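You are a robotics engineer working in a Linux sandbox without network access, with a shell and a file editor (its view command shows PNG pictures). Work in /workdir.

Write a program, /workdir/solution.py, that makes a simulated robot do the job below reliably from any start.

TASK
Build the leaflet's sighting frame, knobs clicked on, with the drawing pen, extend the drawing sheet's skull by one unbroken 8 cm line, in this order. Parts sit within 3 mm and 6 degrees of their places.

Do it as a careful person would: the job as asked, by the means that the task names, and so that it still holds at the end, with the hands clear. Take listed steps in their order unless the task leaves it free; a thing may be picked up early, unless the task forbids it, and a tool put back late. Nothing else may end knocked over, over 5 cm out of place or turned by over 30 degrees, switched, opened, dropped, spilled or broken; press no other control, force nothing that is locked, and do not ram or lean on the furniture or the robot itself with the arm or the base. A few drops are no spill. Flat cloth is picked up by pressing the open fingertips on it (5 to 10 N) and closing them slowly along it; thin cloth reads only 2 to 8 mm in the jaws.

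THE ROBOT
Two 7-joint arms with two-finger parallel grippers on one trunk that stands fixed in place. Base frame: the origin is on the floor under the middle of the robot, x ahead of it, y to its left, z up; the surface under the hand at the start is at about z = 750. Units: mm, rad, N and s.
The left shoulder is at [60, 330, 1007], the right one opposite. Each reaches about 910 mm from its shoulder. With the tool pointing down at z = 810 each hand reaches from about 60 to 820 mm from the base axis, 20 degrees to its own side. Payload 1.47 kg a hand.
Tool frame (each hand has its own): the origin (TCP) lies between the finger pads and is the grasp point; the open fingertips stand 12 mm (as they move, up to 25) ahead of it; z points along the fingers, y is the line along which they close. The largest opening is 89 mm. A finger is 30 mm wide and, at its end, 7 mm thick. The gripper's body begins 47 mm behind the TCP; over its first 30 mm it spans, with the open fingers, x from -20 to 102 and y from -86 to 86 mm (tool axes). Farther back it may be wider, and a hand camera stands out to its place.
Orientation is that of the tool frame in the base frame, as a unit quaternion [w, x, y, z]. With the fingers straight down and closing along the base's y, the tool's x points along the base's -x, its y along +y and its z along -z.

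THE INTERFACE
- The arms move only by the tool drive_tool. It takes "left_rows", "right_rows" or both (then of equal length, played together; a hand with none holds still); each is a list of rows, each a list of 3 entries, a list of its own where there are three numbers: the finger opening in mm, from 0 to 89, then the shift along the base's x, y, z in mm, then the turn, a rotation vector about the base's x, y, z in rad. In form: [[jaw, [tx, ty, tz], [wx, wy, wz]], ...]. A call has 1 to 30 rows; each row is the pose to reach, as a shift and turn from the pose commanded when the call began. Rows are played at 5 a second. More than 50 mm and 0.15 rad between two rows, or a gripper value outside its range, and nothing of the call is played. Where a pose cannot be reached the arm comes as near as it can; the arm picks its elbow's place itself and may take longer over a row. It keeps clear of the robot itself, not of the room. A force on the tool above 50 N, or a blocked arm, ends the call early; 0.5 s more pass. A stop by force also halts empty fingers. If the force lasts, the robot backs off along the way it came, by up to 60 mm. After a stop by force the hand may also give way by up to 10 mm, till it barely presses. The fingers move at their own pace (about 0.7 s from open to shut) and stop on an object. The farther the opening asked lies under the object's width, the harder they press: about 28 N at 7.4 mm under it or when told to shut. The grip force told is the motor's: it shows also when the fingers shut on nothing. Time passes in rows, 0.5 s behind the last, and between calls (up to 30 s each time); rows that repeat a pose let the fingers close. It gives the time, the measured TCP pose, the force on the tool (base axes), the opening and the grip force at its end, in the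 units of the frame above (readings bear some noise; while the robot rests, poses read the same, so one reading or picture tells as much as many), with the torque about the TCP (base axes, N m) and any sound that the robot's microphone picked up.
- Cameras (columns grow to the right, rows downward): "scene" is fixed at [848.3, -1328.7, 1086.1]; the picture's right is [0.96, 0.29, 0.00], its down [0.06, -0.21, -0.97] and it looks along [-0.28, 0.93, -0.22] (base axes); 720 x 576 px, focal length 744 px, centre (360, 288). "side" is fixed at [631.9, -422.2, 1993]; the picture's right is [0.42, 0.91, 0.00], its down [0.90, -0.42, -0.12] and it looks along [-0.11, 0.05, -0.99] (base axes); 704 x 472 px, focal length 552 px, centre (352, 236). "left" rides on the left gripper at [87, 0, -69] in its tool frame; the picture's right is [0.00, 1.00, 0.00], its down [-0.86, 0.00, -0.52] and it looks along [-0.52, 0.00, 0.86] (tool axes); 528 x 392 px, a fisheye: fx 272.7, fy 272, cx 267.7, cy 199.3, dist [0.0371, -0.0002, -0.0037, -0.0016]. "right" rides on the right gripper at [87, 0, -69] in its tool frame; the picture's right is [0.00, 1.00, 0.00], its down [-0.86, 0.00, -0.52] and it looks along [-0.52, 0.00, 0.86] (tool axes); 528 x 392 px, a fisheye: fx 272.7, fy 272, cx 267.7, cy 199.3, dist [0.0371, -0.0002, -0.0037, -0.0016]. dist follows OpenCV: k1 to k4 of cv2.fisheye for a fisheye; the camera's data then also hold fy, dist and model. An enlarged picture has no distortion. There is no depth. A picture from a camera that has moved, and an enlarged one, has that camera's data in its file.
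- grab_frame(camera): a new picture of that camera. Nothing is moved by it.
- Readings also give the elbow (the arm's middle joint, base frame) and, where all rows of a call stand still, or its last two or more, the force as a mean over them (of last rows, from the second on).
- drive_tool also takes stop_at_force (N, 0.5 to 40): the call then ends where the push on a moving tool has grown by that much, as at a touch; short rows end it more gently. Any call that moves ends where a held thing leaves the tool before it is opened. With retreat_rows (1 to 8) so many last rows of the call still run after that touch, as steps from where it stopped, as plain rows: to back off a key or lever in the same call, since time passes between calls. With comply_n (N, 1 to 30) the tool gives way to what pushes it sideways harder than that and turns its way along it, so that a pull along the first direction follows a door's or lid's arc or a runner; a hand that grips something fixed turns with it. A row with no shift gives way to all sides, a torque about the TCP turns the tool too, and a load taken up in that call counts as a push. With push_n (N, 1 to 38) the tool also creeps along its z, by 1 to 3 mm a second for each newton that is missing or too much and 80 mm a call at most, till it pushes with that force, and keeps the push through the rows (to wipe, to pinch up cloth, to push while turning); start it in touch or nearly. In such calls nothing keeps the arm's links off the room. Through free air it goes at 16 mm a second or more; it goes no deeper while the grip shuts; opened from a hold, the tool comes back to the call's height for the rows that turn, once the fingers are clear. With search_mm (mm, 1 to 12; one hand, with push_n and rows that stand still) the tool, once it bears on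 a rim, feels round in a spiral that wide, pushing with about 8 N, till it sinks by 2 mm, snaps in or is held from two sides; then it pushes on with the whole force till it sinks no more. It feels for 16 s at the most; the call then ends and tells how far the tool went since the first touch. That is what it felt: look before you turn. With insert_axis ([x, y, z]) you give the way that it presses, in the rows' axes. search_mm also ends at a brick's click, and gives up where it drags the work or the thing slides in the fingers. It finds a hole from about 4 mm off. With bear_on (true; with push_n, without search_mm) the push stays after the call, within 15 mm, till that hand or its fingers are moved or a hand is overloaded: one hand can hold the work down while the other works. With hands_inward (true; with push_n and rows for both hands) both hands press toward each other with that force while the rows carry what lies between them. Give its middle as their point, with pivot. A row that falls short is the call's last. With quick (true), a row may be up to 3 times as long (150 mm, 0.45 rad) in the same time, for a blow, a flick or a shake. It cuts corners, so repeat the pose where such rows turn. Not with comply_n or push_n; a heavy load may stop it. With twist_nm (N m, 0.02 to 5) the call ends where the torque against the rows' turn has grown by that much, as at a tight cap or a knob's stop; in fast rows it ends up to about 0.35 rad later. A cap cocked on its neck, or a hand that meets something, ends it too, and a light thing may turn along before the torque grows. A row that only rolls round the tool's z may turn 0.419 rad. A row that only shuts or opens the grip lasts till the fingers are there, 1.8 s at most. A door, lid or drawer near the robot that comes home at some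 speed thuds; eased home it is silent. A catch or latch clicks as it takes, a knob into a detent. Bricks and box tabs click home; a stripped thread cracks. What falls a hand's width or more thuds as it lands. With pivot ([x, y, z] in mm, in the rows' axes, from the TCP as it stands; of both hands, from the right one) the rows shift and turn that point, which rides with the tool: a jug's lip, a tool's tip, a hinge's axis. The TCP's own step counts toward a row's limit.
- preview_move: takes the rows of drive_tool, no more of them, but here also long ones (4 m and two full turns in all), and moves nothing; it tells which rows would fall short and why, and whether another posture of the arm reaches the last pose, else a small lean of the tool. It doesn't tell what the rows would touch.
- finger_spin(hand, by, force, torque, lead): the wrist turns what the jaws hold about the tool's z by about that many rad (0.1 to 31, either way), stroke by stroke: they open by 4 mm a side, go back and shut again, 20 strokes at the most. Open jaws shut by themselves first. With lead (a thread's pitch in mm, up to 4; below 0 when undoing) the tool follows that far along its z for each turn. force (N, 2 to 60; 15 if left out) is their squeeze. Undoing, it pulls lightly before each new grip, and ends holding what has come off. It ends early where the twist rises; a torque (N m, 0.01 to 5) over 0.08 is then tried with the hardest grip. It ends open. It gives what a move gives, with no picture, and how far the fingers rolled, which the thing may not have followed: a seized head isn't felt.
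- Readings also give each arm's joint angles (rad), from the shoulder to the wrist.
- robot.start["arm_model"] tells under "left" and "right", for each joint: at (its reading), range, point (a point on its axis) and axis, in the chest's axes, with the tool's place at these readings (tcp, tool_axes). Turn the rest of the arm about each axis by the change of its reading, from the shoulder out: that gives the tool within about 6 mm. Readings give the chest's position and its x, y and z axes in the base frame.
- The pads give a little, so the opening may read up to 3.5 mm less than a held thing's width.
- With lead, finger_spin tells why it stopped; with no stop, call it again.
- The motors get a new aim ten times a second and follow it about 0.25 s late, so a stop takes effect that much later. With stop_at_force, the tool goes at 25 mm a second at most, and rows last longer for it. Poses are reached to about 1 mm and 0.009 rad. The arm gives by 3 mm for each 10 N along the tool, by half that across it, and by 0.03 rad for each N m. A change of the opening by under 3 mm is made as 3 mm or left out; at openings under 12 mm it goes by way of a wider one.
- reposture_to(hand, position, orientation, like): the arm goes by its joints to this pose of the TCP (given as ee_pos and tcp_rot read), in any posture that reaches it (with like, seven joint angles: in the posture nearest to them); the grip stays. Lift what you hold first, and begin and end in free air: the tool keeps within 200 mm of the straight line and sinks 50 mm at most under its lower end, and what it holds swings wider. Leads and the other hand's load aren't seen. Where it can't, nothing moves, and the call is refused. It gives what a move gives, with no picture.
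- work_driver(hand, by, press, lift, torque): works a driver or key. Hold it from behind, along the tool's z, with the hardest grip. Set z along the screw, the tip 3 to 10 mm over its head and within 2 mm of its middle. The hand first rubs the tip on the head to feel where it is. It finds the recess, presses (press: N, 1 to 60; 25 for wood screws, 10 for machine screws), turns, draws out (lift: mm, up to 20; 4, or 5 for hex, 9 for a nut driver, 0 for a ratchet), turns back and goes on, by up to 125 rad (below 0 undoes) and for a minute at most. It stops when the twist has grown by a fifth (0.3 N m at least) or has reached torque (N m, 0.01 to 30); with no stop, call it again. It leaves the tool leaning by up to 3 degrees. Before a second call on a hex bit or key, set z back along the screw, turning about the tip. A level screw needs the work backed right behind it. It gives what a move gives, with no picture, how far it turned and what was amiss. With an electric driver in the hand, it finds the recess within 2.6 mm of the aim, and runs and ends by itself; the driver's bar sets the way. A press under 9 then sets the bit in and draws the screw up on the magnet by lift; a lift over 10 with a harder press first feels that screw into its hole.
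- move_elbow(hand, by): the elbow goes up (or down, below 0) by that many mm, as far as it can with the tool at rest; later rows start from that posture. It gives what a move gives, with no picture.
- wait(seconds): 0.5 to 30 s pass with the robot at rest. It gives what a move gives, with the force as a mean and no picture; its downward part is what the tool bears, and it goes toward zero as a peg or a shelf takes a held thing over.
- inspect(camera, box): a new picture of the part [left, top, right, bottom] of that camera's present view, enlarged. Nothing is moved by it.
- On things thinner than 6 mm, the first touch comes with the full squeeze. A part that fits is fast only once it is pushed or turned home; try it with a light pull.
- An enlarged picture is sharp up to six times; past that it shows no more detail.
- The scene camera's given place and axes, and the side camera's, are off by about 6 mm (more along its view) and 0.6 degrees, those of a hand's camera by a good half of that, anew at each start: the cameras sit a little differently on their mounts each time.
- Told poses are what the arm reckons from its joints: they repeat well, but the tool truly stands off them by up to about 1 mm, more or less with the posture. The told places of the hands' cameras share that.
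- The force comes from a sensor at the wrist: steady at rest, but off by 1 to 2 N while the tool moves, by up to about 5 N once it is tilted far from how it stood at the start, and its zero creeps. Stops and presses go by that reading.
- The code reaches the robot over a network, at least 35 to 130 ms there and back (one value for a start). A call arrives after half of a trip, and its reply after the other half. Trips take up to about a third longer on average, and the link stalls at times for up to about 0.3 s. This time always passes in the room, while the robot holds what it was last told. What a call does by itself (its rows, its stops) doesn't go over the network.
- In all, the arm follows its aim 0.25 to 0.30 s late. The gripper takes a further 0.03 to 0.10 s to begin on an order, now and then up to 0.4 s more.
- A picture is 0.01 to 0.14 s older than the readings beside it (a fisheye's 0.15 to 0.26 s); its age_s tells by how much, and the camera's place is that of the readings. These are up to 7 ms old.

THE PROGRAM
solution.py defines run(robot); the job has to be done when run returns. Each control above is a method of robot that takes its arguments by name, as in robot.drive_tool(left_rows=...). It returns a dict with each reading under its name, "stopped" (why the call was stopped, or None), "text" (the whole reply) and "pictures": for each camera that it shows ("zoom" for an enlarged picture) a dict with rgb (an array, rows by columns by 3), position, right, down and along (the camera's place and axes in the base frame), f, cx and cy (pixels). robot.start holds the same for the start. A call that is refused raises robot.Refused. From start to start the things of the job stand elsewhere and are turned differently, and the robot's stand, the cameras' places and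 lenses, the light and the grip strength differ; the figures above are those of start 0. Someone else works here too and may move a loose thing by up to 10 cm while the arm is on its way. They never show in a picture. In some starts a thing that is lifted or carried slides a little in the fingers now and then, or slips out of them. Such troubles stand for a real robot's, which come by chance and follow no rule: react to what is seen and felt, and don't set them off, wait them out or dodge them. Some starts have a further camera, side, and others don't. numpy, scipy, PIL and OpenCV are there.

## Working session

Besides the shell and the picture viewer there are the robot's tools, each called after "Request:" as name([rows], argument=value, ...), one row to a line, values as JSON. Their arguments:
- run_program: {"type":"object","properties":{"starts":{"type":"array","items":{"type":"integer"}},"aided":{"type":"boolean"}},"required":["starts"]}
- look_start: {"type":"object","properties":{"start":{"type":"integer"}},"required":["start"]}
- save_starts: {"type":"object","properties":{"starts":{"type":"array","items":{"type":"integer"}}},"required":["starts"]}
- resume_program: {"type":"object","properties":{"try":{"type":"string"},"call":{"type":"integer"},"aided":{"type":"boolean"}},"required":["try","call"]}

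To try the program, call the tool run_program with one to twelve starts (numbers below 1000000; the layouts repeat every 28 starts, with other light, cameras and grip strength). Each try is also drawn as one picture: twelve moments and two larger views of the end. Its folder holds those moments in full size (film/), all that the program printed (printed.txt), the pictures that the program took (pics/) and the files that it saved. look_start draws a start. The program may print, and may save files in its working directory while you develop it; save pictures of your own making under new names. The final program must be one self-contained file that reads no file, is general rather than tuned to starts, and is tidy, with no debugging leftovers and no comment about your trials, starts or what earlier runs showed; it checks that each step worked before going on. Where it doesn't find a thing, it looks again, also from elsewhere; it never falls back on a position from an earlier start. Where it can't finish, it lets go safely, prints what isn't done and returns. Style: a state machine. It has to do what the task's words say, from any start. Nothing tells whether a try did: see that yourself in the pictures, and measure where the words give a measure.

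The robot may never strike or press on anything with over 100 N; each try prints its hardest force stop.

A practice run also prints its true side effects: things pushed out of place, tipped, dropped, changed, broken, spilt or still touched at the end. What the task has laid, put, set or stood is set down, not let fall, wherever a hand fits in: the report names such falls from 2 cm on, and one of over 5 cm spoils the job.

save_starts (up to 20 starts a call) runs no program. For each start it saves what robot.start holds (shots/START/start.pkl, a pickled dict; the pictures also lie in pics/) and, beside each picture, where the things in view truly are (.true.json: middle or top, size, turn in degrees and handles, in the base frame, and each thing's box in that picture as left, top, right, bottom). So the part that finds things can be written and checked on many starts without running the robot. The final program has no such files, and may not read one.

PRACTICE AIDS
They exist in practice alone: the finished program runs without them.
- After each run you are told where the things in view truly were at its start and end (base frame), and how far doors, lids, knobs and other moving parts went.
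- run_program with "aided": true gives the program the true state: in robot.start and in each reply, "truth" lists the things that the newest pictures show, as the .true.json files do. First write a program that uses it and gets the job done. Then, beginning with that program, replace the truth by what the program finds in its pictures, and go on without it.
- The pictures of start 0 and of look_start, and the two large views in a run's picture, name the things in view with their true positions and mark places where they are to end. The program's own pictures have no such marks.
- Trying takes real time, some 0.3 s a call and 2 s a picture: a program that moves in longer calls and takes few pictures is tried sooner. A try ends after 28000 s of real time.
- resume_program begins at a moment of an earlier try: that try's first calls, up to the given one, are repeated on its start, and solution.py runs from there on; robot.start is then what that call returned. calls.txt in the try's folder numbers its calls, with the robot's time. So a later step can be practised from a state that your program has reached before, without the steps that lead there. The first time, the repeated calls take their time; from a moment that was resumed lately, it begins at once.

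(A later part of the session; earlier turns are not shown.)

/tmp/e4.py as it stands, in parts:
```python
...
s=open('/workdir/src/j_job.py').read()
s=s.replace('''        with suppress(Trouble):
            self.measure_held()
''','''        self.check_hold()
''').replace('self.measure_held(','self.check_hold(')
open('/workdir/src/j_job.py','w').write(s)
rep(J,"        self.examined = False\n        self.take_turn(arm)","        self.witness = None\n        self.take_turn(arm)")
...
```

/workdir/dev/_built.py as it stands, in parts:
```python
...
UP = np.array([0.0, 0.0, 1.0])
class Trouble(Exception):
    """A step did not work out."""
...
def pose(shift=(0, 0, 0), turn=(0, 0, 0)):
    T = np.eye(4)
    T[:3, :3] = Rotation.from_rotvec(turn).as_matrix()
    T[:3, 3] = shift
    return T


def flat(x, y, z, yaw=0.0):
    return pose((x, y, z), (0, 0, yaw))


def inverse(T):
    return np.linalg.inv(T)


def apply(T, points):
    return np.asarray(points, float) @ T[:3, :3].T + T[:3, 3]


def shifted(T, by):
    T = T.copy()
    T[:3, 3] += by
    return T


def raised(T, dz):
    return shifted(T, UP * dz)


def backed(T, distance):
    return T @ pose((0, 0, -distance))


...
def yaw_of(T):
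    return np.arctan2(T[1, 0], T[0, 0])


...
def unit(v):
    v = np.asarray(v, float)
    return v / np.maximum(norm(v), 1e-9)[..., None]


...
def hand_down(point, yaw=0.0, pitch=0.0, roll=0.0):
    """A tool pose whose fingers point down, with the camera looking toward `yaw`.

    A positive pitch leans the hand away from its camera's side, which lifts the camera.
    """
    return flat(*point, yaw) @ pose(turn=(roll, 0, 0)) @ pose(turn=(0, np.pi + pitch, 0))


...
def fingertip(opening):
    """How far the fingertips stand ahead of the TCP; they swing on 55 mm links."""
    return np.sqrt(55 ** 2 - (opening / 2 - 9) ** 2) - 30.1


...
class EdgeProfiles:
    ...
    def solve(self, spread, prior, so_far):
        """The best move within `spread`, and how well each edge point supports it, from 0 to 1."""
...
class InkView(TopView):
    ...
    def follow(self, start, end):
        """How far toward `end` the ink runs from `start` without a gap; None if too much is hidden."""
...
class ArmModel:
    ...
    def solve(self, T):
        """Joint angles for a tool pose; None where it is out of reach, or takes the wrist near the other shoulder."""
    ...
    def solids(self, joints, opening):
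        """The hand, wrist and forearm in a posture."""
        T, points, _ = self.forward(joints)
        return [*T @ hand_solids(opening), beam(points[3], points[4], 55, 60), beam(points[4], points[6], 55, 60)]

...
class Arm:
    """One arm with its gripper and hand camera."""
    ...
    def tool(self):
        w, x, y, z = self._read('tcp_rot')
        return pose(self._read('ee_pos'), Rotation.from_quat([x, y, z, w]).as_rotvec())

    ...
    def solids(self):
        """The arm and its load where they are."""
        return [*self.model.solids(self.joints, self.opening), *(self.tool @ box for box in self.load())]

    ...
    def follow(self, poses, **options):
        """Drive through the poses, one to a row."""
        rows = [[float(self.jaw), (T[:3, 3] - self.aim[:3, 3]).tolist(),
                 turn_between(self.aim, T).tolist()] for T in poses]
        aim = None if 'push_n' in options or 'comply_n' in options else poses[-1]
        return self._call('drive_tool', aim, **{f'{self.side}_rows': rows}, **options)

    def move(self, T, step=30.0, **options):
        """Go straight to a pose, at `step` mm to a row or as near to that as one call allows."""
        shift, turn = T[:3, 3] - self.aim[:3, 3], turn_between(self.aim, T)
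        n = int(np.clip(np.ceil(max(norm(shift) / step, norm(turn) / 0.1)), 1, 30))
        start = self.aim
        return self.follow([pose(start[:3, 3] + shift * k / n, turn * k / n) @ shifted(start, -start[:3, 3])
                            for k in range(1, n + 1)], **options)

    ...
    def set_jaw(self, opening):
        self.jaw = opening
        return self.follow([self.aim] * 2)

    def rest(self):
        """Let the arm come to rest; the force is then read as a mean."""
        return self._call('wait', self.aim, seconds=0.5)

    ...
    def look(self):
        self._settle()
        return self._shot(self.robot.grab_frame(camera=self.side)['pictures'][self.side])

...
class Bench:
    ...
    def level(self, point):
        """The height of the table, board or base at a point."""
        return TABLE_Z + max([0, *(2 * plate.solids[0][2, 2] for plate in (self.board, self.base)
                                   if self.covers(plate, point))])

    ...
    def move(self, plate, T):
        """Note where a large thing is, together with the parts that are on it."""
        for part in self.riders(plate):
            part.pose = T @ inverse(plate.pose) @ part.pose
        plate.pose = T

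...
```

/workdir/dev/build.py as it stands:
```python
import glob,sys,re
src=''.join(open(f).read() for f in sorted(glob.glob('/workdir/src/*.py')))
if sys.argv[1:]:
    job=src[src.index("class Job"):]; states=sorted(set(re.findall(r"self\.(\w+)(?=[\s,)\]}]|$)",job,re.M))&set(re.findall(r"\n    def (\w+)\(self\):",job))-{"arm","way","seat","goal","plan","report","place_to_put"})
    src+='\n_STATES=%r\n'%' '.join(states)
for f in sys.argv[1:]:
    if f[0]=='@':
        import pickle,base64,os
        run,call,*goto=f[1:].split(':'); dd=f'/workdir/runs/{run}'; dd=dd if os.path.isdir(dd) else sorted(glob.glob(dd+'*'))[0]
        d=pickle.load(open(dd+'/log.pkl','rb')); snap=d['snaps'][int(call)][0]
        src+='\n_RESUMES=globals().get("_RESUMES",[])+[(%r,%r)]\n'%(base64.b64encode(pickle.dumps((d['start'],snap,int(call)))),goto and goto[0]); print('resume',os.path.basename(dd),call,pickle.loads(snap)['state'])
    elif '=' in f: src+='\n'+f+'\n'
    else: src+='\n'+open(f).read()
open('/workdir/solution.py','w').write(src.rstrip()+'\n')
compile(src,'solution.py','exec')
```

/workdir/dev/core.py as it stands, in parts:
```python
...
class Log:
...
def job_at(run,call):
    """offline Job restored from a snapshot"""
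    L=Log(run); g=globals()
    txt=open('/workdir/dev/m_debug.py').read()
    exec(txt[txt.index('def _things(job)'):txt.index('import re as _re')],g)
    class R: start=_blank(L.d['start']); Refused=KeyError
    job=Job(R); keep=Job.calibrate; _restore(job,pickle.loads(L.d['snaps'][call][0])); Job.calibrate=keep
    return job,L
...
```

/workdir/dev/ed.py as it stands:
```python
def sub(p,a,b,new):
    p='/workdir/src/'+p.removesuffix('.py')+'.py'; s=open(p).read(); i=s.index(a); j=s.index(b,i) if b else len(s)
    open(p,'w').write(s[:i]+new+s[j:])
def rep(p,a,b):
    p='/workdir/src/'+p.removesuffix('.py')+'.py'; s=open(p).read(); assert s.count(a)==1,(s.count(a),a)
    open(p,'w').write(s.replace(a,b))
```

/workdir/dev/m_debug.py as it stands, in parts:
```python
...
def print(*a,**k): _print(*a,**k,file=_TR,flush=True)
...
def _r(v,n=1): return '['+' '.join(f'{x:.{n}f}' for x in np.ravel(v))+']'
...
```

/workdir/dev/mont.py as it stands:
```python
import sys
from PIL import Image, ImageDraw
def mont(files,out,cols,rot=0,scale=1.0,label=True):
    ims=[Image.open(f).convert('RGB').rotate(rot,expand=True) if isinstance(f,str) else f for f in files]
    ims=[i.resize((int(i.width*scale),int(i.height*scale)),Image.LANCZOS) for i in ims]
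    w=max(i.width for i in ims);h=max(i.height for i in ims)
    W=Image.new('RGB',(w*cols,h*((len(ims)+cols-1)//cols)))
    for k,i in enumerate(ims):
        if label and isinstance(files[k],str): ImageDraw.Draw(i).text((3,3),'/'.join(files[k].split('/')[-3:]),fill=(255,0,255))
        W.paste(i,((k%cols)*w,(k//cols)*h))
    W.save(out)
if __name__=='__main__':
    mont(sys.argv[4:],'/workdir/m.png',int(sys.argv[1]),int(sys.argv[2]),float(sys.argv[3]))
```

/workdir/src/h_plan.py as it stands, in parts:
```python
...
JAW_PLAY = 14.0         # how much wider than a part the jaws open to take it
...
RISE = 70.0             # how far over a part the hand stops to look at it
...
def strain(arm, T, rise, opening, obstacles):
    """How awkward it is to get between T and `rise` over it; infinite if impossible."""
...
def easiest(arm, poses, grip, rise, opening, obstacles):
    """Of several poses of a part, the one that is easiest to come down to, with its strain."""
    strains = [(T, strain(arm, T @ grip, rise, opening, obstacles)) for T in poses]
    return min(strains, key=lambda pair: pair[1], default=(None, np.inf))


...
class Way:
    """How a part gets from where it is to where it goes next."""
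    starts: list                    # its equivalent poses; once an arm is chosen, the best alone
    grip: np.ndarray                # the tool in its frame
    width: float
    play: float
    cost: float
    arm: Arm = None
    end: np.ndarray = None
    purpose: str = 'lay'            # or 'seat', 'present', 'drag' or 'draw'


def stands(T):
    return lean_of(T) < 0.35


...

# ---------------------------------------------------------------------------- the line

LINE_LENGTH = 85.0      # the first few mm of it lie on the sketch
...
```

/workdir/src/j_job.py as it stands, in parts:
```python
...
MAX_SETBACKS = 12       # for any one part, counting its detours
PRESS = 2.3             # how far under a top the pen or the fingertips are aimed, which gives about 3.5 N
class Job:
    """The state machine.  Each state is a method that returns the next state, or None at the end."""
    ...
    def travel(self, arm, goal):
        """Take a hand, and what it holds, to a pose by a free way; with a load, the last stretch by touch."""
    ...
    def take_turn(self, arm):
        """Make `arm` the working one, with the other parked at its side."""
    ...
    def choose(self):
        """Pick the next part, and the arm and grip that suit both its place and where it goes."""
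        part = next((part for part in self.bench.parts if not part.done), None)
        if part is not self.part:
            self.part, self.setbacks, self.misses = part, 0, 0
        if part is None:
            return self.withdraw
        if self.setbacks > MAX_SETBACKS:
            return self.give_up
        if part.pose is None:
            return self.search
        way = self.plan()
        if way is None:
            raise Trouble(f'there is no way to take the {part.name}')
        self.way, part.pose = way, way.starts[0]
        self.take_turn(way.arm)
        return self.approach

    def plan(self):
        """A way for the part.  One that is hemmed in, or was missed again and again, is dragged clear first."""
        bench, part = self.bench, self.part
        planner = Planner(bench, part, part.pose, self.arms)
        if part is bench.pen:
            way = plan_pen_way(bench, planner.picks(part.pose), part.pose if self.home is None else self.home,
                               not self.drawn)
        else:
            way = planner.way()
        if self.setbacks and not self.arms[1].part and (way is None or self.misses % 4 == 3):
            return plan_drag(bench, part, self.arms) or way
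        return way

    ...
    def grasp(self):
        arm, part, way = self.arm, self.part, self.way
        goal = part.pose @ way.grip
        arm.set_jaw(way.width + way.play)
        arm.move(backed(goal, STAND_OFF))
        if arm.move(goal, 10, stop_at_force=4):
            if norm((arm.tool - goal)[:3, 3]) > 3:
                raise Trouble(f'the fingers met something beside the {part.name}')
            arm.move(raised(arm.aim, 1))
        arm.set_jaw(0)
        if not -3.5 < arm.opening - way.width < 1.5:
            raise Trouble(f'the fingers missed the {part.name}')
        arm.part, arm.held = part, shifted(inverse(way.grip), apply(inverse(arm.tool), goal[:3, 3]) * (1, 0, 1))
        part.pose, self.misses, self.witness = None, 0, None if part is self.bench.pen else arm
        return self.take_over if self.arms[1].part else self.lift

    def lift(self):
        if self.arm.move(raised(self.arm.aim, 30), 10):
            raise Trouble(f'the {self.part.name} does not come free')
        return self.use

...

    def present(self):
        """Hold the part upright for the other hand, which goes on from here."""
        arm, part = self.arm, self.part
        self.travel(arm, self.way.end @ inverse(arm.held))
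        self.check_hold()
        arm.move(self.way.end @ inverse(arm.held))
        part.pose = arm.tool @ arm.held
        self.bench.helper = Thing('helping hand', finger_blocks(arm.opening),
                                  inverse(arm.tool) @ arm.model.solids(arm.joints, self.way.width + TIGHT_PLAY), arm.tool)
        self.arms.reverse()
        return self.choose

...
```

```bash
cd /workdir && dev/pq 036_start55 124 140 170 | grep -v 'fit#.*\(base\|board\)' | head -30; echo; dev/pq 036_start56 118 136 170 | grep -v 'fit#.*\(board\)' | head -30; dev/pb 036_start56 143 260 | head -20; grep -n "^[A-Z_]* = " src/c_fit.py
```

```text
 == grasp top rail @125
 128 t191 drive r n4 j34 [0.0 0.0 -40.0] {sf: 4} -> [439.9 135.1 799.1] F[0.0 0.2 -0.2] w33.6 g0 
 == lift top rail @129
 == use top rail @130
 == carry top rail @130
 == align top rail @136
 fit#37 top rail s=0.73/0.4 d=[0.1 -0.5 0.3] r=[0 19 -2] at=[446.6 -285.7 939.7]
 == insert top rail @140
 141 t208 drive r n6 j0 [0.0 0.0 -27.0] {sf: 5} -> [448.1 -286.5 942.7] F[0.1 -0.1 -0.7] w20.0 g28 STOP 3 (right) FORCE 
 142 t227 drive r n2 j0 [0.0 0.0 0.0] {'push_n': 8, 'search_mm': 3, 'insert_axis': [0, 0, -1]} -> [450.3 -285.7 929.8] F[-1.1 -0.9 7.5] w20.0 g28 {'the right tool went si
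 144 t229 drive r n3 j0 [0.0 0.0 -13.7] {sf: 5} -> [447.3 -286.3 930.0] F[0.8 -1.7 0.6] w20.0 g28 STOP 3 (right) FORCE 
 145 t246 drive r n2 j0 [0.0 0.0 0.0] {'push_n': 8, 'search_mm': 3, 'insert_axis': [0, 0, -1]} -> [447.4 -289.5 929.8] F[0.4 -0.2 7.5] w20.0 g28 {'the right tool went sin
 147 t248 drive r n3 j0 [0.0 0.0 -13.7] {sf: 5} -> [447.0 -286.7 929.9] F[0.5 -0.7 0.3] w20.0 g28 STOP 3 (right) FORCE 
 !! TROUBLE the top rail stops 10 mm short of its seat

 == grasp grid pane @123
 126 t199 drive l n4 j18 [-1.8 9.7 -38.8] {sf: 4} -> [439.9 149.3 855.8] F[0.1 -0.3 -0.5] w17.8 g0 
 == lift grid pane @127
 == use grid pane @128
 == carry grid pane @128
 == align grid pane @132
 fit#33 ? s=0.66/0.4 d=[-0.0 -0.1 0.2] r=[0 5 -1] at=[389.9 -238.8 940.0]
 fit#34 base s=0.61/0.4 d=[0.9 -0.4 0.0] r=[0 0 -3] at=[391.1 -286.8 750.0]
 == insert grid pane @136
 137 t217 drive l n27 j0 [0.0 0.0 -131.0] {sf: 5} -> [376.1 -239.4 902.8] F[0.7 -0.2 0.5] w3.7 g26 STOP 27 (left) FORCE 
 138 t234 drive l n2 j0 [0.0 0.0 0.0] {'push_n': 8, 'search_mm': 3, 'insert_axis': [0, 0, -1]} -> [376.5 -241.1 900.5] F[4.9 0.8 6.5] w4.1 g26 {'the left tool went since 
 140 t236 drive l n3 j0 [0.0 0.0 -10.3] {sf: 5} -> [372.9 -239.3 901.1] F[0.9 -0.5 0.7] w3.7 g26 STOP 3 (left) FORCE 
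 141 t253 drive l n2 j0 [0.0 0.0 0.0] {'push_n': 8, 'search_mm': 3, 'insert_axis': [0, 0, -1]} -> [372.6 -238.3 900.3] F[3.3 -0.8 5.2] w4.1 g25 {'the left tool went since
 143 t255 drive l n3 j0 [0.0 0.0 -10.1] {sf: 5} -> [372.3 -239.2 900.4] F[1.6 -1.0 0.2] w3.7 g26 STOP 3 (left) FORCE 
 !! TROUBLE the grid pane stops 6 mm short of its seat
 way on use seat left cost 0.3 lean 0.24 to [391 -239 792] 0s
 way seat left cost 2.1 lean 0.00 from [368 147 775] tilt 0 to [391 -239 896] 0s
 way seat left cost 5.4 lean 0.00 from [329 -24 768] tilt 0 to [311 -239 906] 1s
 == press knob @236
 way seat right cost 5.1 lean 0.00 from [340 -82 768] tilt 0 to [471 -238 906] 2s
82:GOOD_FIT = 0.4
85:ON_A_TOP = (3, 3, 0.5, 0.002, 0.002, 0.03)
86:IN_A_SLOT = (2, 2, 0.3, 0.025, 0.005, 0.02)
87:JUST_PLACED = (1.5, 1.5, 1.5, 0.015, 0.015, 0.03)
88:ANYHOW = (2.5, 2.5, 8, 0.1, 0.1, 0.05)
89:IN_THE_JAWS = (1.5, 0.15, 3, 0.0012, 0.02, 0.0012)
90:SWUNG = (3, 0.3, 3, 0.003, 0.04, 0.003)
91:PRISED = (2, 0.2, 2, 0.05, 0.02, 0.05)
92:SLID_DOWN = (0.2, 0.15, 3, 0.0012, 0.004, 0.0012)
```

```bash
cd /workdir && dev/pb 036_start51 112 400 | head -24; cat src/b_solids.py | sed -n 1,52p; grep -n "def hand_down" -A6 src/a_geometry.py;  grep -n "def fingertip" -A22 src/b_shapes.py; cat dev/h_drop.py dev/h_try.py
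```

```text
 !! TROUBLE the grid pane slipped out of the fingers
 == search grid pane @137
 guess#69 r150 ev=0.71 s=0.71 v=1.0 tone=0.79 at=[384.0 262.9 784.5] tilt=74 true [384.0, 263.0, 784.0] tilt 73
 guess#70 r150 ev=0.56 s=0.56 v=1.0 tone=0.84 at=[380.9 288.9 784.3] tilt=74 true [384.0, 263.0, 784.0] tilt 73
 guess#71 r150 ev=0.56 s=0.56 v=1.0 tone=0.83 at=[386.8 237.2 784.3] tilt=74 true [384.0, 263.0, 784.0] tilt 73
 guess#72 r12 ev=0.64 s=0.64 v=1.0 tone=0.80 at=[384.2 262.7 784.2] tilt=73 true [384.0, 263.0, 784.0] tilt 73
 way drag left cost 38.1 lean 0.00 from [434 268 770] tilt 73 to [450 307 770] 1s
 == drag grid pane @170
 == search grid pane @177
 guess#74 r150 ev=0.74 s=0.74 v=1.0 tone=0.78 at=[386.8 262.9 784.2] tilt=105 true [387.0, 263.0, 784.0] tilt 74
 guess#75 r12 ev=0.68 s=0.68 v=1.0 tone=0.83 at=[386.8 262.9 784.0] tilt=74 true [387.0, 263.0, 784.0] tilt 74
 way drag left cost 38.0 lean 0.00 from [436 268 770] tilt 74 to [453 306 770] 1s
 == drag grid pane @201
 == search grid pane @208
 guess#77 r150 ev=0.74 s=0.74 v=1.0 tone=0.76 at=[430.4 221.1 773.6] tilt=85 true [431.0, 221.0, 773.0] tilt 85
 guess#78 r150 ev=0.61 s=0.61 v=0.8 tone=0.77 at=[404.6 220.6 776.1] tilt=86 true [431.0, 221.0, 773.0] tilt 85
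 guess#79 r12 ev=0.68 s=0.68 v=1.0 tone=0.79 at=[430.7 221.1 772.8] tilt=95 true [431.0, 221.0, 773.0] tilt 85
 way drag left cost 29.7 lean 0.00 from [482 222 769] tilt 85 to [524 222 769] 2s
 == drag grid pane @228
 == search grid pane @235
 guess#81 r150 ev=0.65 s=0.65 v=1.0 tone=0.84 at=[439.2 219.9 770.9] tilt=91 true [439.0, 220.0, 770.0] tilt 90
 guess#82 r150 ev=0.46 s=0.46 v=0.8 tone=0.84 at=[412.6 245.5 770.0] tilt=90 true [439.0, 220.0, 770.0] tilt 90
 guess#83 r150 ev=0.44 s=0.44 v=0.9 tone=0.81 at=[413.6 193.3 770.2] tilt=90 true [439.0, 220.0, 770.0] tilt 90
 guess#84 r12 ev=0.62 s=0.62 v=1.0 tone=0.84 at=[439.3 220.2 770.1] tilt=90 true [439.0, 220.0, 770.0] tilt 90
# ---------------------------------------------------------------------------- clearance
# A solid is a box given as a 4 x 4 matrix: its three half edges, then its middle.

FAR = 60.0


def solid(low, high):
    low, high = np.array(low, float), np.array(high, float)
    return pose((low + high) / 2) @ np.diag([*np.abs(high - low) / 2, 1])


def upright(half_x, half_y, height):
    return solid((-half_x, -half_y, 0), (half_x, half_y, height))


def beam(a, b, half_thick, half_wide):
    """A box from point a to point b, whose width lies level."""
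    a, b = np.array(a, float), np.array(b, float)
    side = unit(np.cross(b - a, UP) + 1e-6)
    T = pose((a + b) / 2)
    T[:3, :3] = np.column_stack([(b - a) / 2, half_wide * side, half_thick * unit(np.cross(b - a, side))])
    return T


def gaps(moving, fixed):
    """For each fixed solid, a lower bound of its distance from the moving ones, FAR at most."""
    moving, fixed = np.reshape(moving, (-1, 4, 4))[:, :3], np.reshape(fixed, (-1, 4, 4))[:, :3]
    between = moving[:, None, :, 3] - fixed[None, :, :, 3]
    spans = np.abs(moving[:, None, :, :3]).sum(-1) + np.abs(fixed[None, :, :, :3]).sum(-1)
    i, j = np.nonzero(np.all(np.abs(between) < spans + FAR, axis=-1))
    a, b = moving[i, :, :3].transpose(0, 2, 1), fixed[j, :, :3].transpose(0, 2, 1)
    axes = unit(np.concatenate([a, b, np.cross(a[:, :, None], b[:, None]).reshape(-1, 9, 3)], 1))
    reach = np.abs(axes @ np.concatenate([a, b], 1).transpose(0, 2, 1)).sum(-1)
    apart = np.abs(axes @ between[i, j, :, None])[..., 0] - reach
    found = np.full(len(fixed), FAR)
    np.minimum.at(found, j, apart.max(1, initial=-FAR))
    return found


def hand_solids(opening):
    """The gripper, its camera and the last joint in the tool frame."""
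    h, tip = opening / 2, fingertip(opening)
    found = [solid((-20, -50, -77), (29, 50, -47)), solid((-37, -50, -152), (37, 50, -77)),
             solid((-56, -17, -119), (-33, 17, -82)), solid((-50, -50, -260), (50, 50, -152)),
             beam((80.5, 0, -89), (102, 0, -77), 12.5, 14), beam((36, 0, -122), (82, 0, -92), 7, 14)]
    for side in (-1, 1):
        found += [solid((-16, side * h, tip - 40), (16, side * (h + 7.5), tip)),
                  solid((-12, side * h, tip - 40), (12, side * (h + 16), tip - 8)),
                  solid((-19, side * h, -80), (19, side * max(60, h + 42), tip - 37))]
    return np.array(found)


98:def hand_down(point, yaw=0.0, pitch=0.0, roll=0.0):
99-    """A tool pose whose fingers point down, with the camera looking toward `yaw`.
100-
101-    A positive pitch leans the hand away from its camera's side, which lifts the camera.
102-    """
103-    return flat(*point, yaw) @ pose(turn=(roll, 0, 0)) @ pose(turn=(0, np.pi + pitch, 0))
104-
115:def fingertip(opening):
116-    """How far the fingertips stand ahead of the TCP; they swing on 55 mm links."""
117-    return np.sqrt(55 ** 2 - (opening / 2 - 9) ** 2) - 30.1
118-
119-
120-def finger_outline(opening):
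121-    """The fingers' outline as the hand camera sees it, in the tool frame."""
122-    shape, h, tip = Shape(on_hand=True), opening / 2, fingertip(opening) - 1
123-    for a, b, dark in (((-14.6, h, tip - 30), (-14.6, h, tip - 4), (0, 1, 0)),
124-                       ((-12, h, tip), (11, h, tip), (0, 0, -1)),
125-                       ((16, h + 6.93, tip - 14), (16, h + 6.93, tip - 4), (0, -1, 0)),
126-                       ((16, h + 2.5, tip - 1.2), (16, h + 6, tip - 1.2), (0, 0, -1))):
127-        for side in ((1, 1, 1), (1, -1, 1)):
128-            shape.line(np.multiply(a, side), np.multiply(b, side), dark=np.multiply(dark, side),
129-                       spacing=0.8)
130-    return shape
131-
132-
133-def finger_blocks(opening):
134-    """The fingers, their links and the palm in the tool frame, a little enlarged."""
135-    shape, h, tip = Shape(), opening / 2, fingertip(opening)
136-    for side in (-1, 1):
137-        for x, y0, y1, z1 in ((17.5, h - 0.8, h + 8, tip + 1), (12, h, h + 16, tip - 8),

# ======== dev only: drops put in by hand, to exercise the recovery
_DROP=[None]; _RNG=[None]; _WANT=[lambda job: False]
_follow0=Arm.follow
def _follow(self,poses,**options):
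    if _DROP[0] is None or not self.part or options: return _follow0(self,poses,**options)
    if _DROP[0]>=len(poses):
        _DROP[0]-=len(poses); return _follow0(self,poses,**options)
    k,_DROP[0]=_DROP[0],None
    rows=[[0.0 if i<k else float(max(12.5,self.opening+5)),(T[:3,3]-self.aim[:3,3]).tolist(),turn_between(self.aim,T).tolist()] for i,T in enumerate(poses[:k+3])]
    self.reply=self.robot.drive_tool(**{self.side+'_rows':rows}); self.aim=self.tool
    self.reply=self.robot.drive_tool(**{self.side+'_rows':[[rows[-1][0],[0,0,0],[0,0,0]]]*3})
    print('  ** DROPPED',self.part.name,_r(self.tool[:3,3])); _EV.append('drop')
    return _follow0(self,[self.aim]*2)
Arm.follow=_follow
_travel0=Job.travel
def _travel(self,arm,goal):
    if arm.part and _WANT[0](self):
        _DROP[0]=int(_RNG[0].uniform(0,1)*(norm((goal-arm.aim)[:3,3])/36+1))
    return _travel0(self,arm,goal)
Job.travel=_travel
def _seed(job):
    _RNG[0]=np.random.default_rng(int(abs(sum(job.robot.start['pictures']['left']['position'])+sum(job.robot.start['right_ee_pos']))*100)+globals().get('_SALT',0))

def _hook(job):
    _seed(job); todo={i for i in range(11) if _RNG[0].uniform()<_PDROP.get(i,_PDROP['*'])}; print('will drop',todo)
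    def want(job):
        i=job.bench.parts.index(job.part)
        if i in todo and job._st.startswith(('carry','read_sk')):
            todo.discard(i); return True
    _WANT[0]=want
    align0=Job.align
    def align(self):
        _DROP[0]=None
        return align0(self)
    align.__name__='align'; Job.align=align
```

```bash
cd /workdir && cat > /tmp/e.py <<'EOF'
exec(open('/workdir/dev/ed.py').read())
rep('h_plan',"""# or 'seat', 'present', 'drag' or 'draw'
""","""# or 'seat', 'present', 'drag', 'tip up' or 'draw'
    backstop: np.ndarray = None     # for tipping up: where the other hand stands
    path: list = ()                 # and the poses that the tool goes through
""")
rep('h_plan','''# ---------------------------------------------------------------------------- the line
''','''# ---------------------------------------------------------------------------- tipping up the pane
# A lying pane is wider than the jaws.  One fingertip pushes it against the other hand and swings its edge up.
# Let go from there, it sinks onto the second finger, which by then reaches under it.

TIPPING_JAW = 50.0


def hinges(part, T):
    """For each edge of a lying plate, a frame in its middle with x across the plate and z up, and the span."""
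    half, normal = np.diag(part.solids[0]), T[:3, 1] * np.sign(T[2, 1])
    for axis, side in product((2, 0), (1, -1)):
        across = side * T[:3, axis]
        hinge = pose(apply(T, part.middle) - half[axis] * across)
        hinge[:3, :3] = np.column_stack([across, np.cross(normal, across), normal])
        yield hinge, 2 * half[axis]


def tipping_path(hinge, span, side):
    """The tool's poses from the touch at the free edge to the grip on it, and how far that moves the plate."""
    hand, slope = hand_down(0 * UP, side * np.pi / 2), np.arcsin(hinge[2, 0])
    finger = hand @ pose((0, -side * (TIPPING_JAW / 2 + 7), -fingertip(TIPPING_JAW)))

    def tilted(tilt):
        return hinge @ pose(turn=(0, slope - tilt, 0))

    def at_edge(tilt, lean, gap):
        return tilted(tilt) @ pose((span + gap, 0, 0.5), (0, tilt + lean, 0)) @ finger

    stages = [(slope, 0.025, 0), *np.linspace((slope, 0.025, -3), (1.08, 1.02, -5), 20),
              *np.linspace((1.08, 1.02, -1), (1.08, 1.02, 8), 4)]
    grip = tilted(0.8) @ pose((span - 2, 0, 0), (0, np.pi / 2, 0)) @ hand
    return [*(at_edge(*stage) for stage in stages), grip], tilted(0.8) @ inverse(hinge)


def backstops(hinge, bench):
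    """Poses of the closed hand with its fingertips just behind a hinge."""
    yaw = yaw_of(hinge)
    foot = apply(flat(*hinge[:3, 3], yaw), (-20, 0, -8))
    foot[2] = max(foot[2], bench.level(foot) + 1)
    return [hand_down(foot, yaw, 0.0, roll) @ pose((0, 7.5 * np.sign(roll), -fingertip(0)))
            for roll in (0.0, 0.3, -0.3, 0.55, -0.55)]


def plan_tipping(bench, part, T, arms):
    """The easiest way for both hands to tip up a plate that lies in the pose T; None if there is none."""
    obstacles, ways = bench.obstacles(part), []
    for (hinge, span), (arm, other), side in product(hinges(part, T), (arms, arms[::-1]), (1, -1)):
        path, swing = tipping_path(hinge, span, side)
        cost = span / 30 - 5 * hinge[2, 0] + 10 * abs(hinge[2, 1]) + strain(arm, path[0], RISE, TIPPING_JAW, obstacles)
        for P in path[5::5]:
            cost += cost < np.inf and strain(arm, P, 0, TIPPING_JAW, obstacles) / 3
        postures = [arm.model.solve(P) for P in path[::5]] if cost < np.inf else []
        if postures and np.abs(np.diff(postures, axis=0)).max() < 1:
            around = np.vstack([obstacles, *(arm.model.solids(joints, TIPPING_JAW) for joints in postures[:3])])
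            backstop, extra = easiest(other, backstops(hinge, bench), np.eye(4), RISE, 0, around)
            ways.append(Way([T], inverse(swing @ T) @ path[-1], part.width, JAW_PLAY, cost + extra / 3, arm, swing @ T,
                            'tip up', backstop, path))
    return min((way for way in ways if way.cost < np.inf), key=lambda way: way.cost, default=None)


# ---------------------------------------------------------------------------- the line
''')
rep('j_job','''            way = planner.way()
''','''            way = planner.way()
        if way is None and not part.rests and not stands(part.pose):
            way = plan_tipping(bench, part, part.pose, self.arms)
''')
rep('j_job','''        self.way, part.pose = way, way.starts[0]
''','''        self.way, part.pose = way, way.starts[0]
        if way.purpose == 'tip up':
            return self.brace
''')
sub('j_job',"        arm.set_jaw(0)\n        if not -3.5","    def lift(self):",'''        self.take_hold(goal)
        return self.take_over if self.arms[1].part else self.lift

    def take_hold(self, goal):
        """Close the jaws on the part, which the way's grip would have at the tool pose `goal`."""
        arm, part, way = self.arm, self.part, self.way
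        arm.set_jaw(0)
        if not -3.5 < arm.opening - way.width < 1.5:
            raise Trouble(f'the fingers missed the {part.name}')
        arm.part, arm.held = part, shifted(inverse(way.grip), apply(inverse(arm.tool), goal[:3, 3]) * (1, 0, 1))
        part.pose, self.misses, self.witness = None, 0, None if part is self.bench.pen else arm

''')
rep('j_job','''    def present(self):
''','''    def brace(self):
        """Stand the other hand's fingertips behind the far edge of a lying plate."""
        other, goal = self.arms[self.way.arm is self.arm], self.way.backstop
        self.take_turn(other)
        other.set_jaw(0)
        self.travel(other, raised(goal, 15))
        if other.move(raised(goal, -5), 2, stop_at_force=2):
            other.move(raised(other.aim, -PRESS))
        self.arms.reverse()
        self.parked = False
        return self.tip_up

    def tip_up(self):
        """Push the plate against the other hand, swing it up and take it by its faces."""
        arm, (touch, *arc, goal) = self.arm, self.way.path
        push = unit((arc[0] - touch)[:3, 3])
        arm.set_jaw(TIPPING_JAW)
        self.travel(arm, shifted(touch, 15 * UP - 6 * push))
        if arm.move(raised(arm.aim, -20), 1, stop_at_force=2):
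            arm.move(raised(arm.aim, 0.6))
        if not arm.move(shifted(arm.aim, 28 * push), 1, stop_at_force=3):
            raise Trouble(f'the fingertip missed the edge of the {self.part.name}')
        offset = (arm.aim - touch)[:3, 3]
        if arm.follow([shifted(T, offset) for T in arc]) or arm.move(shifted(goal, offset), 4, stop_at_force=8):
            raise Trouble(f'the {self.part.name} does not come up')
        self.take_hold(shifted(goal, offset))
        arm.move(backed(arm.aim, 70), 10)
        return self.examine

    def present(self):
''')
EOF
python /tmp/e.py && cat > dev/h_found.py <<'EOF'
# stop once the lost part has been found
_ts0=Job.take_stock
def _ts(self):
    _ts0(self); return None
_ts.__name__='take_stock'; Job.take_stock=_ts
EOF
export OMP_NUM_THREADS=1 OPENBLAS_NUM_THREADS=1; cat > /tmp/t.py <<'EOF'
exec(open('/workdir/dev/core.py').read())
L=Log('036_start51')
for c,sn in L.d['snaps'].items():
    if pickle.loads(sn[0])['state']!='take_stock': continue
    job,_=job_at('036_start51',c); p=job.part; t0=time.time()
    w=plan_tipping(job.bench,p,p.pose,job.arms)
    print(c,apply(p.pose,p.middle).round(),'n',p.pose[:3,1].round(2),'x',p.pose[:3,0].round(2),w and (w.arm.side,round(w.cost,1),w.path[0][:3,3].round(),w.backstop[:3,3].round(),w.backstop[2,2].round(2)),round(time.time()-t0,1))
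EOF
python /tmp/t.py
```

```text
162 [384. 263. 785.] n [0.29 0.03 0.96] x [ 0.11 -0.99 -0.  ] ('left', np.float64(9.4), array([379., 370., 806.]), array([395., 168., 802.]), np.float64(-0.96)) 0.5
193 [387. 263. 785.] n [0.28 0.03 0.96] x [ 0.09 -1.   -0.  ] ('left', np.float64(9.2), array([383., 371., 806.]), array([396., 168., 802.]), np.float64(-0.96)) 0.5
222 [431. 221. 773.] n [-0.08  0.   -1.  ] x [-0.02  1.    0.  ] ('left', np.float64(8.1), array([430., 329., 796.]), array([433., 126., 794.]), np.float64(-0.96)) 0.4
249 [439. 220. 771.] n [-0.    0.01 -1.  ] x [-0.02  1.    0.01] ('left', np.float64(7.6), array([437., 328., 793.]), array([441., 125., 794.]), np.float64(-0.96)) 0.5
271 [477. 214. 769.] n [-0.29  0.   -0.96] x [ 0.1   0.99 -0.03] ('left', np.float64(10.8), array([494., 320., 788.]), array([467., 119., 794.]), np.float64(-0.96)) 0.3
325 [479. 214. 768.] n [-0.27  0.   -0.96] x [ 0.12  0.99 -0.03] ('left', np.float64(10.7), array([498., 320., 787.]), array([468., 120., 794.]), np.float64(-0.96)) 0.3
379 [483. 213. 768.] n [ 0.26 -0.    0.97] x [-0.14 -0.99  0.03] None 0.2
436 [488. 213. 766.] n [-0.24  0.01 -0.97] x [ 0.13  0.99 -0.02] None 0.3
493 [500. 211. 765.] n [-0.2   0.   -0.98] x [ 0.21  0.98 -0.04] None 0.2
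517 [528. 210. 762.] n [-0.14  0.   -0.99] x [ 0.22  0.98 -0.03] ('left', np.float64(8.0), array([554., 314., 782.]), array([507., 117., 780.]), np.float64(-1.0)) 0.4
543 [532. 210. 761.] n [-0.14  0.   -0.99] x [ 0.18  0.98 -0.02] ('right', np.float64(8.1), array([516., 104., 785.]), array([549., 304., 777.]), np.float64(-0.96)) 0.5
568 [533. 210. 753.] n [-0.01 -0.01  1.  ] x [0.15 0.99 0.01] ('left', np.float64(7.6), array([550., 316., 776.]), array([519., 116., 775.]), np.float64(-1.0)) 0.5
597 [573. 207. 753.] n [-0.01 -0.    1.  ] x [0.11 0.99 0.  ] ('left', np.float64(7.5), array([585., 314., 775.]), array([562., 113., 775.]), np.float64(-1.0)) 0.5
```

```bash
cd /workdir && python dev/build.py dev/m_debug.py "_UPTO=1" @036_start51:162 @036_start51:249 @036_start51:568
```

```text
resume 036_start51 162 take_stock
resume 036_start51 249 take_stock
resume 036_start51 568 take_stock
```

Request:
resume_program(try="036_start51", call=568, aided=true)

```text
start 51: the program ran to its end; ended at 1584 s after 47 calls; force stops 0; side effects: none; picture: runs/038_start51/film.png
truly, at the start (base frame, mm): frame base middle [365.0, -233.0, 761.0], turned -86.0 degrees; grooved post middle [435.0, 64.0, 836.0], turned -91.0 degrees; grooved post middle [434.0, -11.0, 836.0], turned -91.0 degrees; bottom rail middle [301.0, 211.0, 778.0], turned -91.0 degrees; grid pane middle [434.0, 205.0, 806.0], turned -91.0 degrees; top rail middle [366.0, 200.0, 780.0], turned -91.0 degrees; sight rod middle [370.0, 50.0, 790.0], turned -91.0 degrees; sight sleeve middle [369.0, -15.0, 788.0], turned -91.0 degrees; peep sight middle [280.0, 101.0, 792.0], turned -91.0 degrees; post knob middle [295.0, 41.0, 778.0], turned -91.0 degrees; post knob middle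 [294.0, -19.0, 778.0], turned -91.0 degrees; drawing pen middle [697.0, -25.0, 756.0], turned -173.0 degrees; drawing sheet middle [700.0, -154.0, 750.0], its own corners [[552.0, 51.0, 750.0], [550.0, -360.0, 758.0], [848.0, -360.0, 754.0], [848.0, 60.0, 754.0]], 100% lying open; frame board middle [355.0, 120.0, 764.0], turned -91.0 degrees; pen cap middle [690.0, 34.0, 758.0], turned -173.0 degrees; brown wrapping paper middle [674.0, 303.0, 752.0], its own corners [[553.0, 415.0, 750.0], [608.0, 191.0, 752.0], [800.0, 179.0, 753.0], [740.0, 484.0, 756.0]], 100% lying open
truly, at the end (base frame, mm): frame base middle [365.0, -233.0, 761.0], turned -86.0 degrees; grooved post middle [419.0, -310.0, 836.0], turned -85.0 degrees; grooved post middle [407.0, -150.0, 836.0], turned 94.0 degrees; bottom rail middle [412.0, -230.0, 782.0], turned 94.0 degrees; grid pane middle [533.0, 206.0, 752.0], turned -98.0 degrees; top rail middle [366.0, 201.0, 780.0], turned -90.0 degrees; sight rod middle [370.0, 50.0, 790.0], turned -91.0 degrees; sight sleeve middle [369.0, -15.0, 788.0], turned -91.0 degrees; peep sight middle [280.0, 101.0, 792.0], turned -91.0 degrees; post knob middle [295.0, 41.0, 778.0], turned -91.0 degrees; post knob middle [294.0, -19.0, 778.0], turned -91.0 degrees; drawing pen middle [697.0, -25.0, 756.0], turned -173.0 degrees; drawing sheet middle [700.0, -154.0, 750.0], its own corners [[552.0, 51.0, 750.0], [550.0, -360.0, 758.0], [848.0, -360.0, 754.0], [848.0, 60.0, 754.0]], 100% lying open; frame leaflet middle [360.0, -610.0, 883.0], turned -94.0 degrees
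SUMMARY seated 3 calls 615 events ['600:the fingers missed the grid pane']
```

```bash
cd /workdir && dev/pq 038_start51 568 601 210 | head -30; ls runs/038_start51/film runs/038_start51/pics | head -30
```

```text
 == take_stock grid pane @568
 == choose grid pane @568
 way tip up left cost 7.6 lean 1.56 from [482 218 752] tilt 90 to [478 195 806] 2s
 == brace grid pane @568
 posture differs [-0.52 -0.05 -0.28 1.77 -0.01 1.50 2.06] [-0.80 -0.05 0.00 1.77 0.00 1.50 2.05]
 posture differs [-0.96 0.04 0.30 1.69 -0.01 1.42 2.31] [-0.67 0.04 0.00 1.69 -0.00 1.41 2.30]
 584 t1521 drive r n10 j0 [0.0 0.0 -20.0] {sf: 2} -> [519.2 115.8 773.8] F[0.1 0.2 0.5] w0.0 g23 STOP 10 (right) FORCE 
 == tip_up grid pane @585
 595 t1542 drive l n20 j50 [0.0 0.0 -20.0] {sf: 2} -> [550.0 321.5 773.7] F[0.5 0.8 1.3] w50.1 g0 STOP 19 (left) FORCE 
 597 t1546 drive l n29 j50 [-4.2 -27.7 -0.2] {sf: 3} -> [549.0 312.1 775.4] F[0.5 1.0 3.7] w50.1 g0 STOP 13 (left) FORCE 
 599 t1554 drive l n5 j50 [-0.9 -6.8 -17.9] {sf: 8} -> [536.6 234.3 857.2] F[0.0 0.1 0.9] w50.1 g0 
 !! TROUBLE the fingers missed the grid pane
 == give_up grid pane @600
 == withdraw grid pane @600
 posture differs [-0.51 -0.01 -0.25 1.71 -0.00 1.44 2.29] [-0.76 -0.01 0.00 1.71 -0.00 1.44 2.29]
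Not done: seating the grid pane, seating the top rail, seating the knob, seating the knob, seating the sight rod, seating the sight sleeve, seating the peep sight, drawing the line.
runs/038_start51/film:
00_0s.png
01_38s.png
02_73s.png
03_139s.png
04_195s.png
05_290s.png
06_469s.png
07_679s.png
08_896s.png
09_1138s.png
10_1397s.png
11_1584s.png

runs/038_start51/pics:
626_zoom.json
626_zoom.png
```

```bash
cd /workdir && cat > dev/h_tip.py <<'EOF'
# pictures and both hands' forces while tipping up
_followT=Arm.follow; _PICS=[]
def _peek(job):
    a,o=job.arms; a.rest(); s=a.look(); p=o.look()
    t=[t for n,t in _TRUTH.values() if t['name']=='grid pane' and n>_N[0]-2]
    print('      ** tip',_r(a.tool[:3,3]),'off',_r((a.tool-a.aim)[:3,3]),'F',_r(a.force),'wall',_r(o.tool[:3,3]),_r(o.force),t and (t[-1]['centre'],t[-1].get('tilt')))
    _PICS.append(np.vstack([s.rgb[60:392,100:430],p.rgb[60:392,100:430]]).astype(np.uint8))
    cv2.imwrite('tip.png',np.hstack(_PICS[-10:])[...,::-1])
def _followP(self,poses,**options):
    job=_JOB[0]
    if not getattr(job,'_st','').startswith('tip_up') or len(poses)<5 or __import__('sys')._getframe(1).f_code.co_name=='swing' or __import__('sys')._getframe(2).f_code.co_name=='go': return _followT(self,poses,**options)
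    for chunk in ([poses] if options or not globals().get('_SPLIT') else [poses[:1],poses[1:5],poses[5:12],poses[12:20],poses[20:]]):
        if len(chunk):
            out=_followT(self,chunk,**options); _peek(job)
            if out: break
    return out
Arm.follow=_followP
def _hook(job):
    job.setbacks=globals().get('_SETB',MAX_SETBACKS); job.misses=0
EOF
python dev/build.py dev/m_debug.py dev/h_tip.py "_UPTO=1" "_SPLIT=1" @036_start51:162 @036_start51:249 @036_start51:568
```

```text
resume 036_start51 162 take_stock
resume 036_start51 249 take_stock
resume 036_start51 568 take_stock
```

Request:
resume_program(try="036_start51", call=568, aided=true)

```text
start 51: the program ran to its end; ended at 1599 s after 75 calls; force stops 0; side effects: none; picture: runs/039_start51/film.png
truly, at the start (base frame, mm): frame base middle [365.0, -233.0, 761.0], turned -86.0 degrees; grooved post middle [435.0, 64.0, 836.0], turned -91.0 degrees; grooved post middle [434.0, -11.0, 836.0], turned -91.0 degrees; bottom rail middle [301.0, 211.0, 778.0], turned -91.0 degrees; grid pane middle [434.0, 205.0, 806.0], turned -91.0 degrees; top rail middle [366.0, 200.0, 780.0], turned -91.0 degrees; sight rod middle [370.0, 50.0, 790.0], turned -91.0 degrees; sight sleeve middle [369.0, -15.0, 788.0], turned -91.0 degrees; peep sight middle [280.0, 101.0, 792.0], turned -91.0 degrees; post knob middle [295.0, 41.0, 778.0], turned -91.0 degrees; post knob middle [294.0, -19.0, 778.0], turned -91.0 degrees; drawing pen middle [697.0, -25.0, 756.0], turned -173.0 degrees; drawing sheet middle [700.0, -154.0, 750.0], its own corners [[552.0, 51.0, 750.0], [550.0, -360.0, 758.0], [848.0, -360.0, 754.0], [848.0, 60.0, 754.0]], 100% lying open; frame board middle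 [355.0, 120.0, 764.0], turned -91.0 degrees; pen cap middle [690.0, 34.0, 758.0], turned -173.0 degrees; brown wrapping paper middle [674.0, 303.0, 752.0], its own corners [[553.0, 415.0, 750.0], [608.0, 191.0, 752.0], [800.0, 179.0, 753.0], [740.0, 484.0, 756.0]], 100% lying open
truly, at the end (base frame, mm): frame base middle [365.0, -233.0, 761.0], turned -86.0 degrees; grooved post middle [419.0, -310.0, 836.0], turned -85.0 degrees; grooved post middle [407.0, -150.0, 836.0], turned 94.0 degrees; bottom rail middle [412.0, -230.0, 782.0], turned 94.0 degrees; grid pane middle [533.0, 208.0, 752.0], turned -99.0 degrees; top rail middle [366.0, 201.0, 780.0], turned -90.0 degrees; sight rod middle [370.0, 50.0, 790.0], turned -91.0 degrees; sight sleeve middle [369.0, -15.0, 788.0], turned -91.0 degrees; peep sight middle [280.0, 101.0, 792.0], turned -91.0 degrees; post knob middle [295.0, 41.0, 778.0], turned -91.0 degrees; post knob middle [294.0, -19.0, 778.0], turned -91.0 degrees; drawing pen middle [697.0, -25.0, 756.0], turned -173.0 degrees; drawing sheet middle [700.0, -154.0, 750.0], its own corners [[552.0, 51.0, 750.0], [550.0, -360.0, 758.0], [848.0, -360.0, 754.0], [848.0, 60.0, 754.0]], 100% lying open; frame leaflet middle [360.0, -610.0, 883.0], turned -94.0 degrees
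SUMMARY seated 3 calls 643 events ['628:the fingers missed the grid pane']
```

```bash
cd /workdir && dev/pq 039_start51 585 628 210 | grep -v wait | head -30; rm -f m.png; python -c "
from PIL import Image
im=Image.open('runs/039_start51/tip.png'); im=im.crop((0,0,1320,664)); im.resize((1100,553)).save('m.png')"
```

```text
 == tip_up grid pane @585
 595 t1540 drive l n20 j50 [0.0 0.0 -20.0] {sf: 2} -> [550.6 321.3 773.4] F[0.5 0.5 1.2] w50.1 g0 STOP 19 (left) FORCE 
 ** tip [550.5 321.4 773.4] off [-0.1 0.1 0.0] F [0.3 0.6 1.3] wall [519.4 115.9 773.8] [-1.4 -0.9 3.6] ([533.0, 209.0, 752.0], 90)
 600 t1546 drive l n29 j50 [-4.2 -27.7 -0.2] {sf: 3} -> [549.5 313.9 775.1] F[-0.2 0.6 2.5] w50.4 g0 STOP 10 (left) FORCE 
 ** tip [549.5 314.0 774.9] off [0.0 0.1 -0.2] F [-0.1 0.9 3.4] wall [519.4 115.9 773.8] [-1.4 -0.9 3.6] ([533.0, 208.0, 752.0], 90)
 ** tip [549.3 312.4 775.1] off [0.3 1.5 0.0] F [-0.1 1.7 4.0] wall [519.4 115.9 773.8] [-1.4 -0.9 3.6] ([533.0, 208.0, 752.0], 90)
 ** tip [549.0 310.7 799.5] off [0.2 0.4 -1.1] F [0.1 0.5 1.1] wall [519.4 115.9 773.8] [-1.4 -0.9 3.6] ([533.0, 208.0, 752.0], 90)
 ** tip [545.3 289.5 837.0] off [0.1 0.9 -1.5] F [-0.2 0.3 1.4] wall [519.4 115.9 773.8] [-1.4 -0.9 3.6] ([533.0, 208.0, 752.0], 90)
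 ** tip [537.0 236.6 864.1] off [-0.0 0.4 -0.5] F [-0.7 -0.3 1.7] wall [519.4 115.9 773.8] [-1.4 -0.9 3.6] ([533.0, 208.0, 752.0], 90)
 ** tip [537.4 242.9 875.0] off [-0.5 0.6 -1.0] F [-0.2 -0.1 1.2] wall [519.4 115.9 773.8] [-1.4 -0.9 3.6] ([533.0, 208.0, 752.0], 90)
 624 t1567 drive l n5 j50 [-0.9 -6.8 -17.9] {sf: 8} -> [537.0 235.7 857.2] F[-0.3 0.1 1.6] w50.1 g0 
 ** tip [537.1 236.1 857.1] off [0.1 0.6 -1.0] F [-0.3 0.1 1.6] wall [519.4 115.9 773.8] [-1.4 -0.9 3.6] ([533.0, 208.0, 752.0], 90)
 !! TROUBLE the fingers missed the grid pane
 == give_up grid pane @628
 == withdraw grid pane @628
 posture differs [-0.49 -0.01 -0.27 1.71 -0.01 1.44 2.29] [-0.76 -0.01 0.00 1.71 -0.00 1.44 2.29]
Not done: seating the grid pane, seating the top rail, seating the knob, seating the knob, seating the sight rod, seating the sight sleeve, seating the peep sight, drawing the line.
```

View /workdir/m.png

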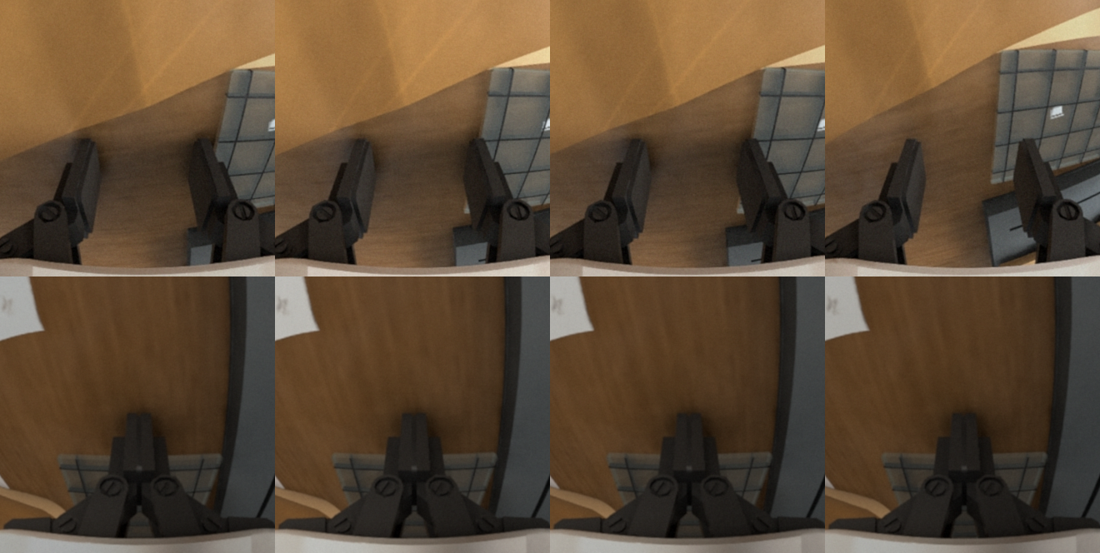

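```bash
cd /workdir && cat > /tmp/e.py <<'EOF'
exec(open('/workdir/dev/ed.py').read())
rep('h_plan',"[(slope, 0.025, 0), *np.linspace((slope, 0.025, -3)","[(slope, -0.02, 0), *np.linspace((slope, -0.02, -3)")
rep('h_plan',"pose((span + gap, 0, 0.5),","pose((span + gap, 0, -1),")
rep('j_job','''        if arm.move(raised(arm.aim, -20), 1, stop_at_force=2):
            arm.move(raised(arm.aim, 0.6))
        if not arm.move(shifted(arm.aim, 28 * push), 1, stop_at_force=3):''','''        arm.move(raised(arm.aim, -18), 1, stop_at_force=5)
        if not arm.move(shifted(arm.aim, 28 * push), 1, stop_at_force=6):''')
EOF
python /tmp/e.py; python dev/build.py dev/m_debug.py dev/h_tip.py "_UPTO=1" "_SPLIT=1" @036_start51:162 @036_start51:249 @036_start51:568
```

```text
resume 036_start51 162 take_stock
resume 036_start51 249 take_stock
resume 036_start51 568 take_stock
```

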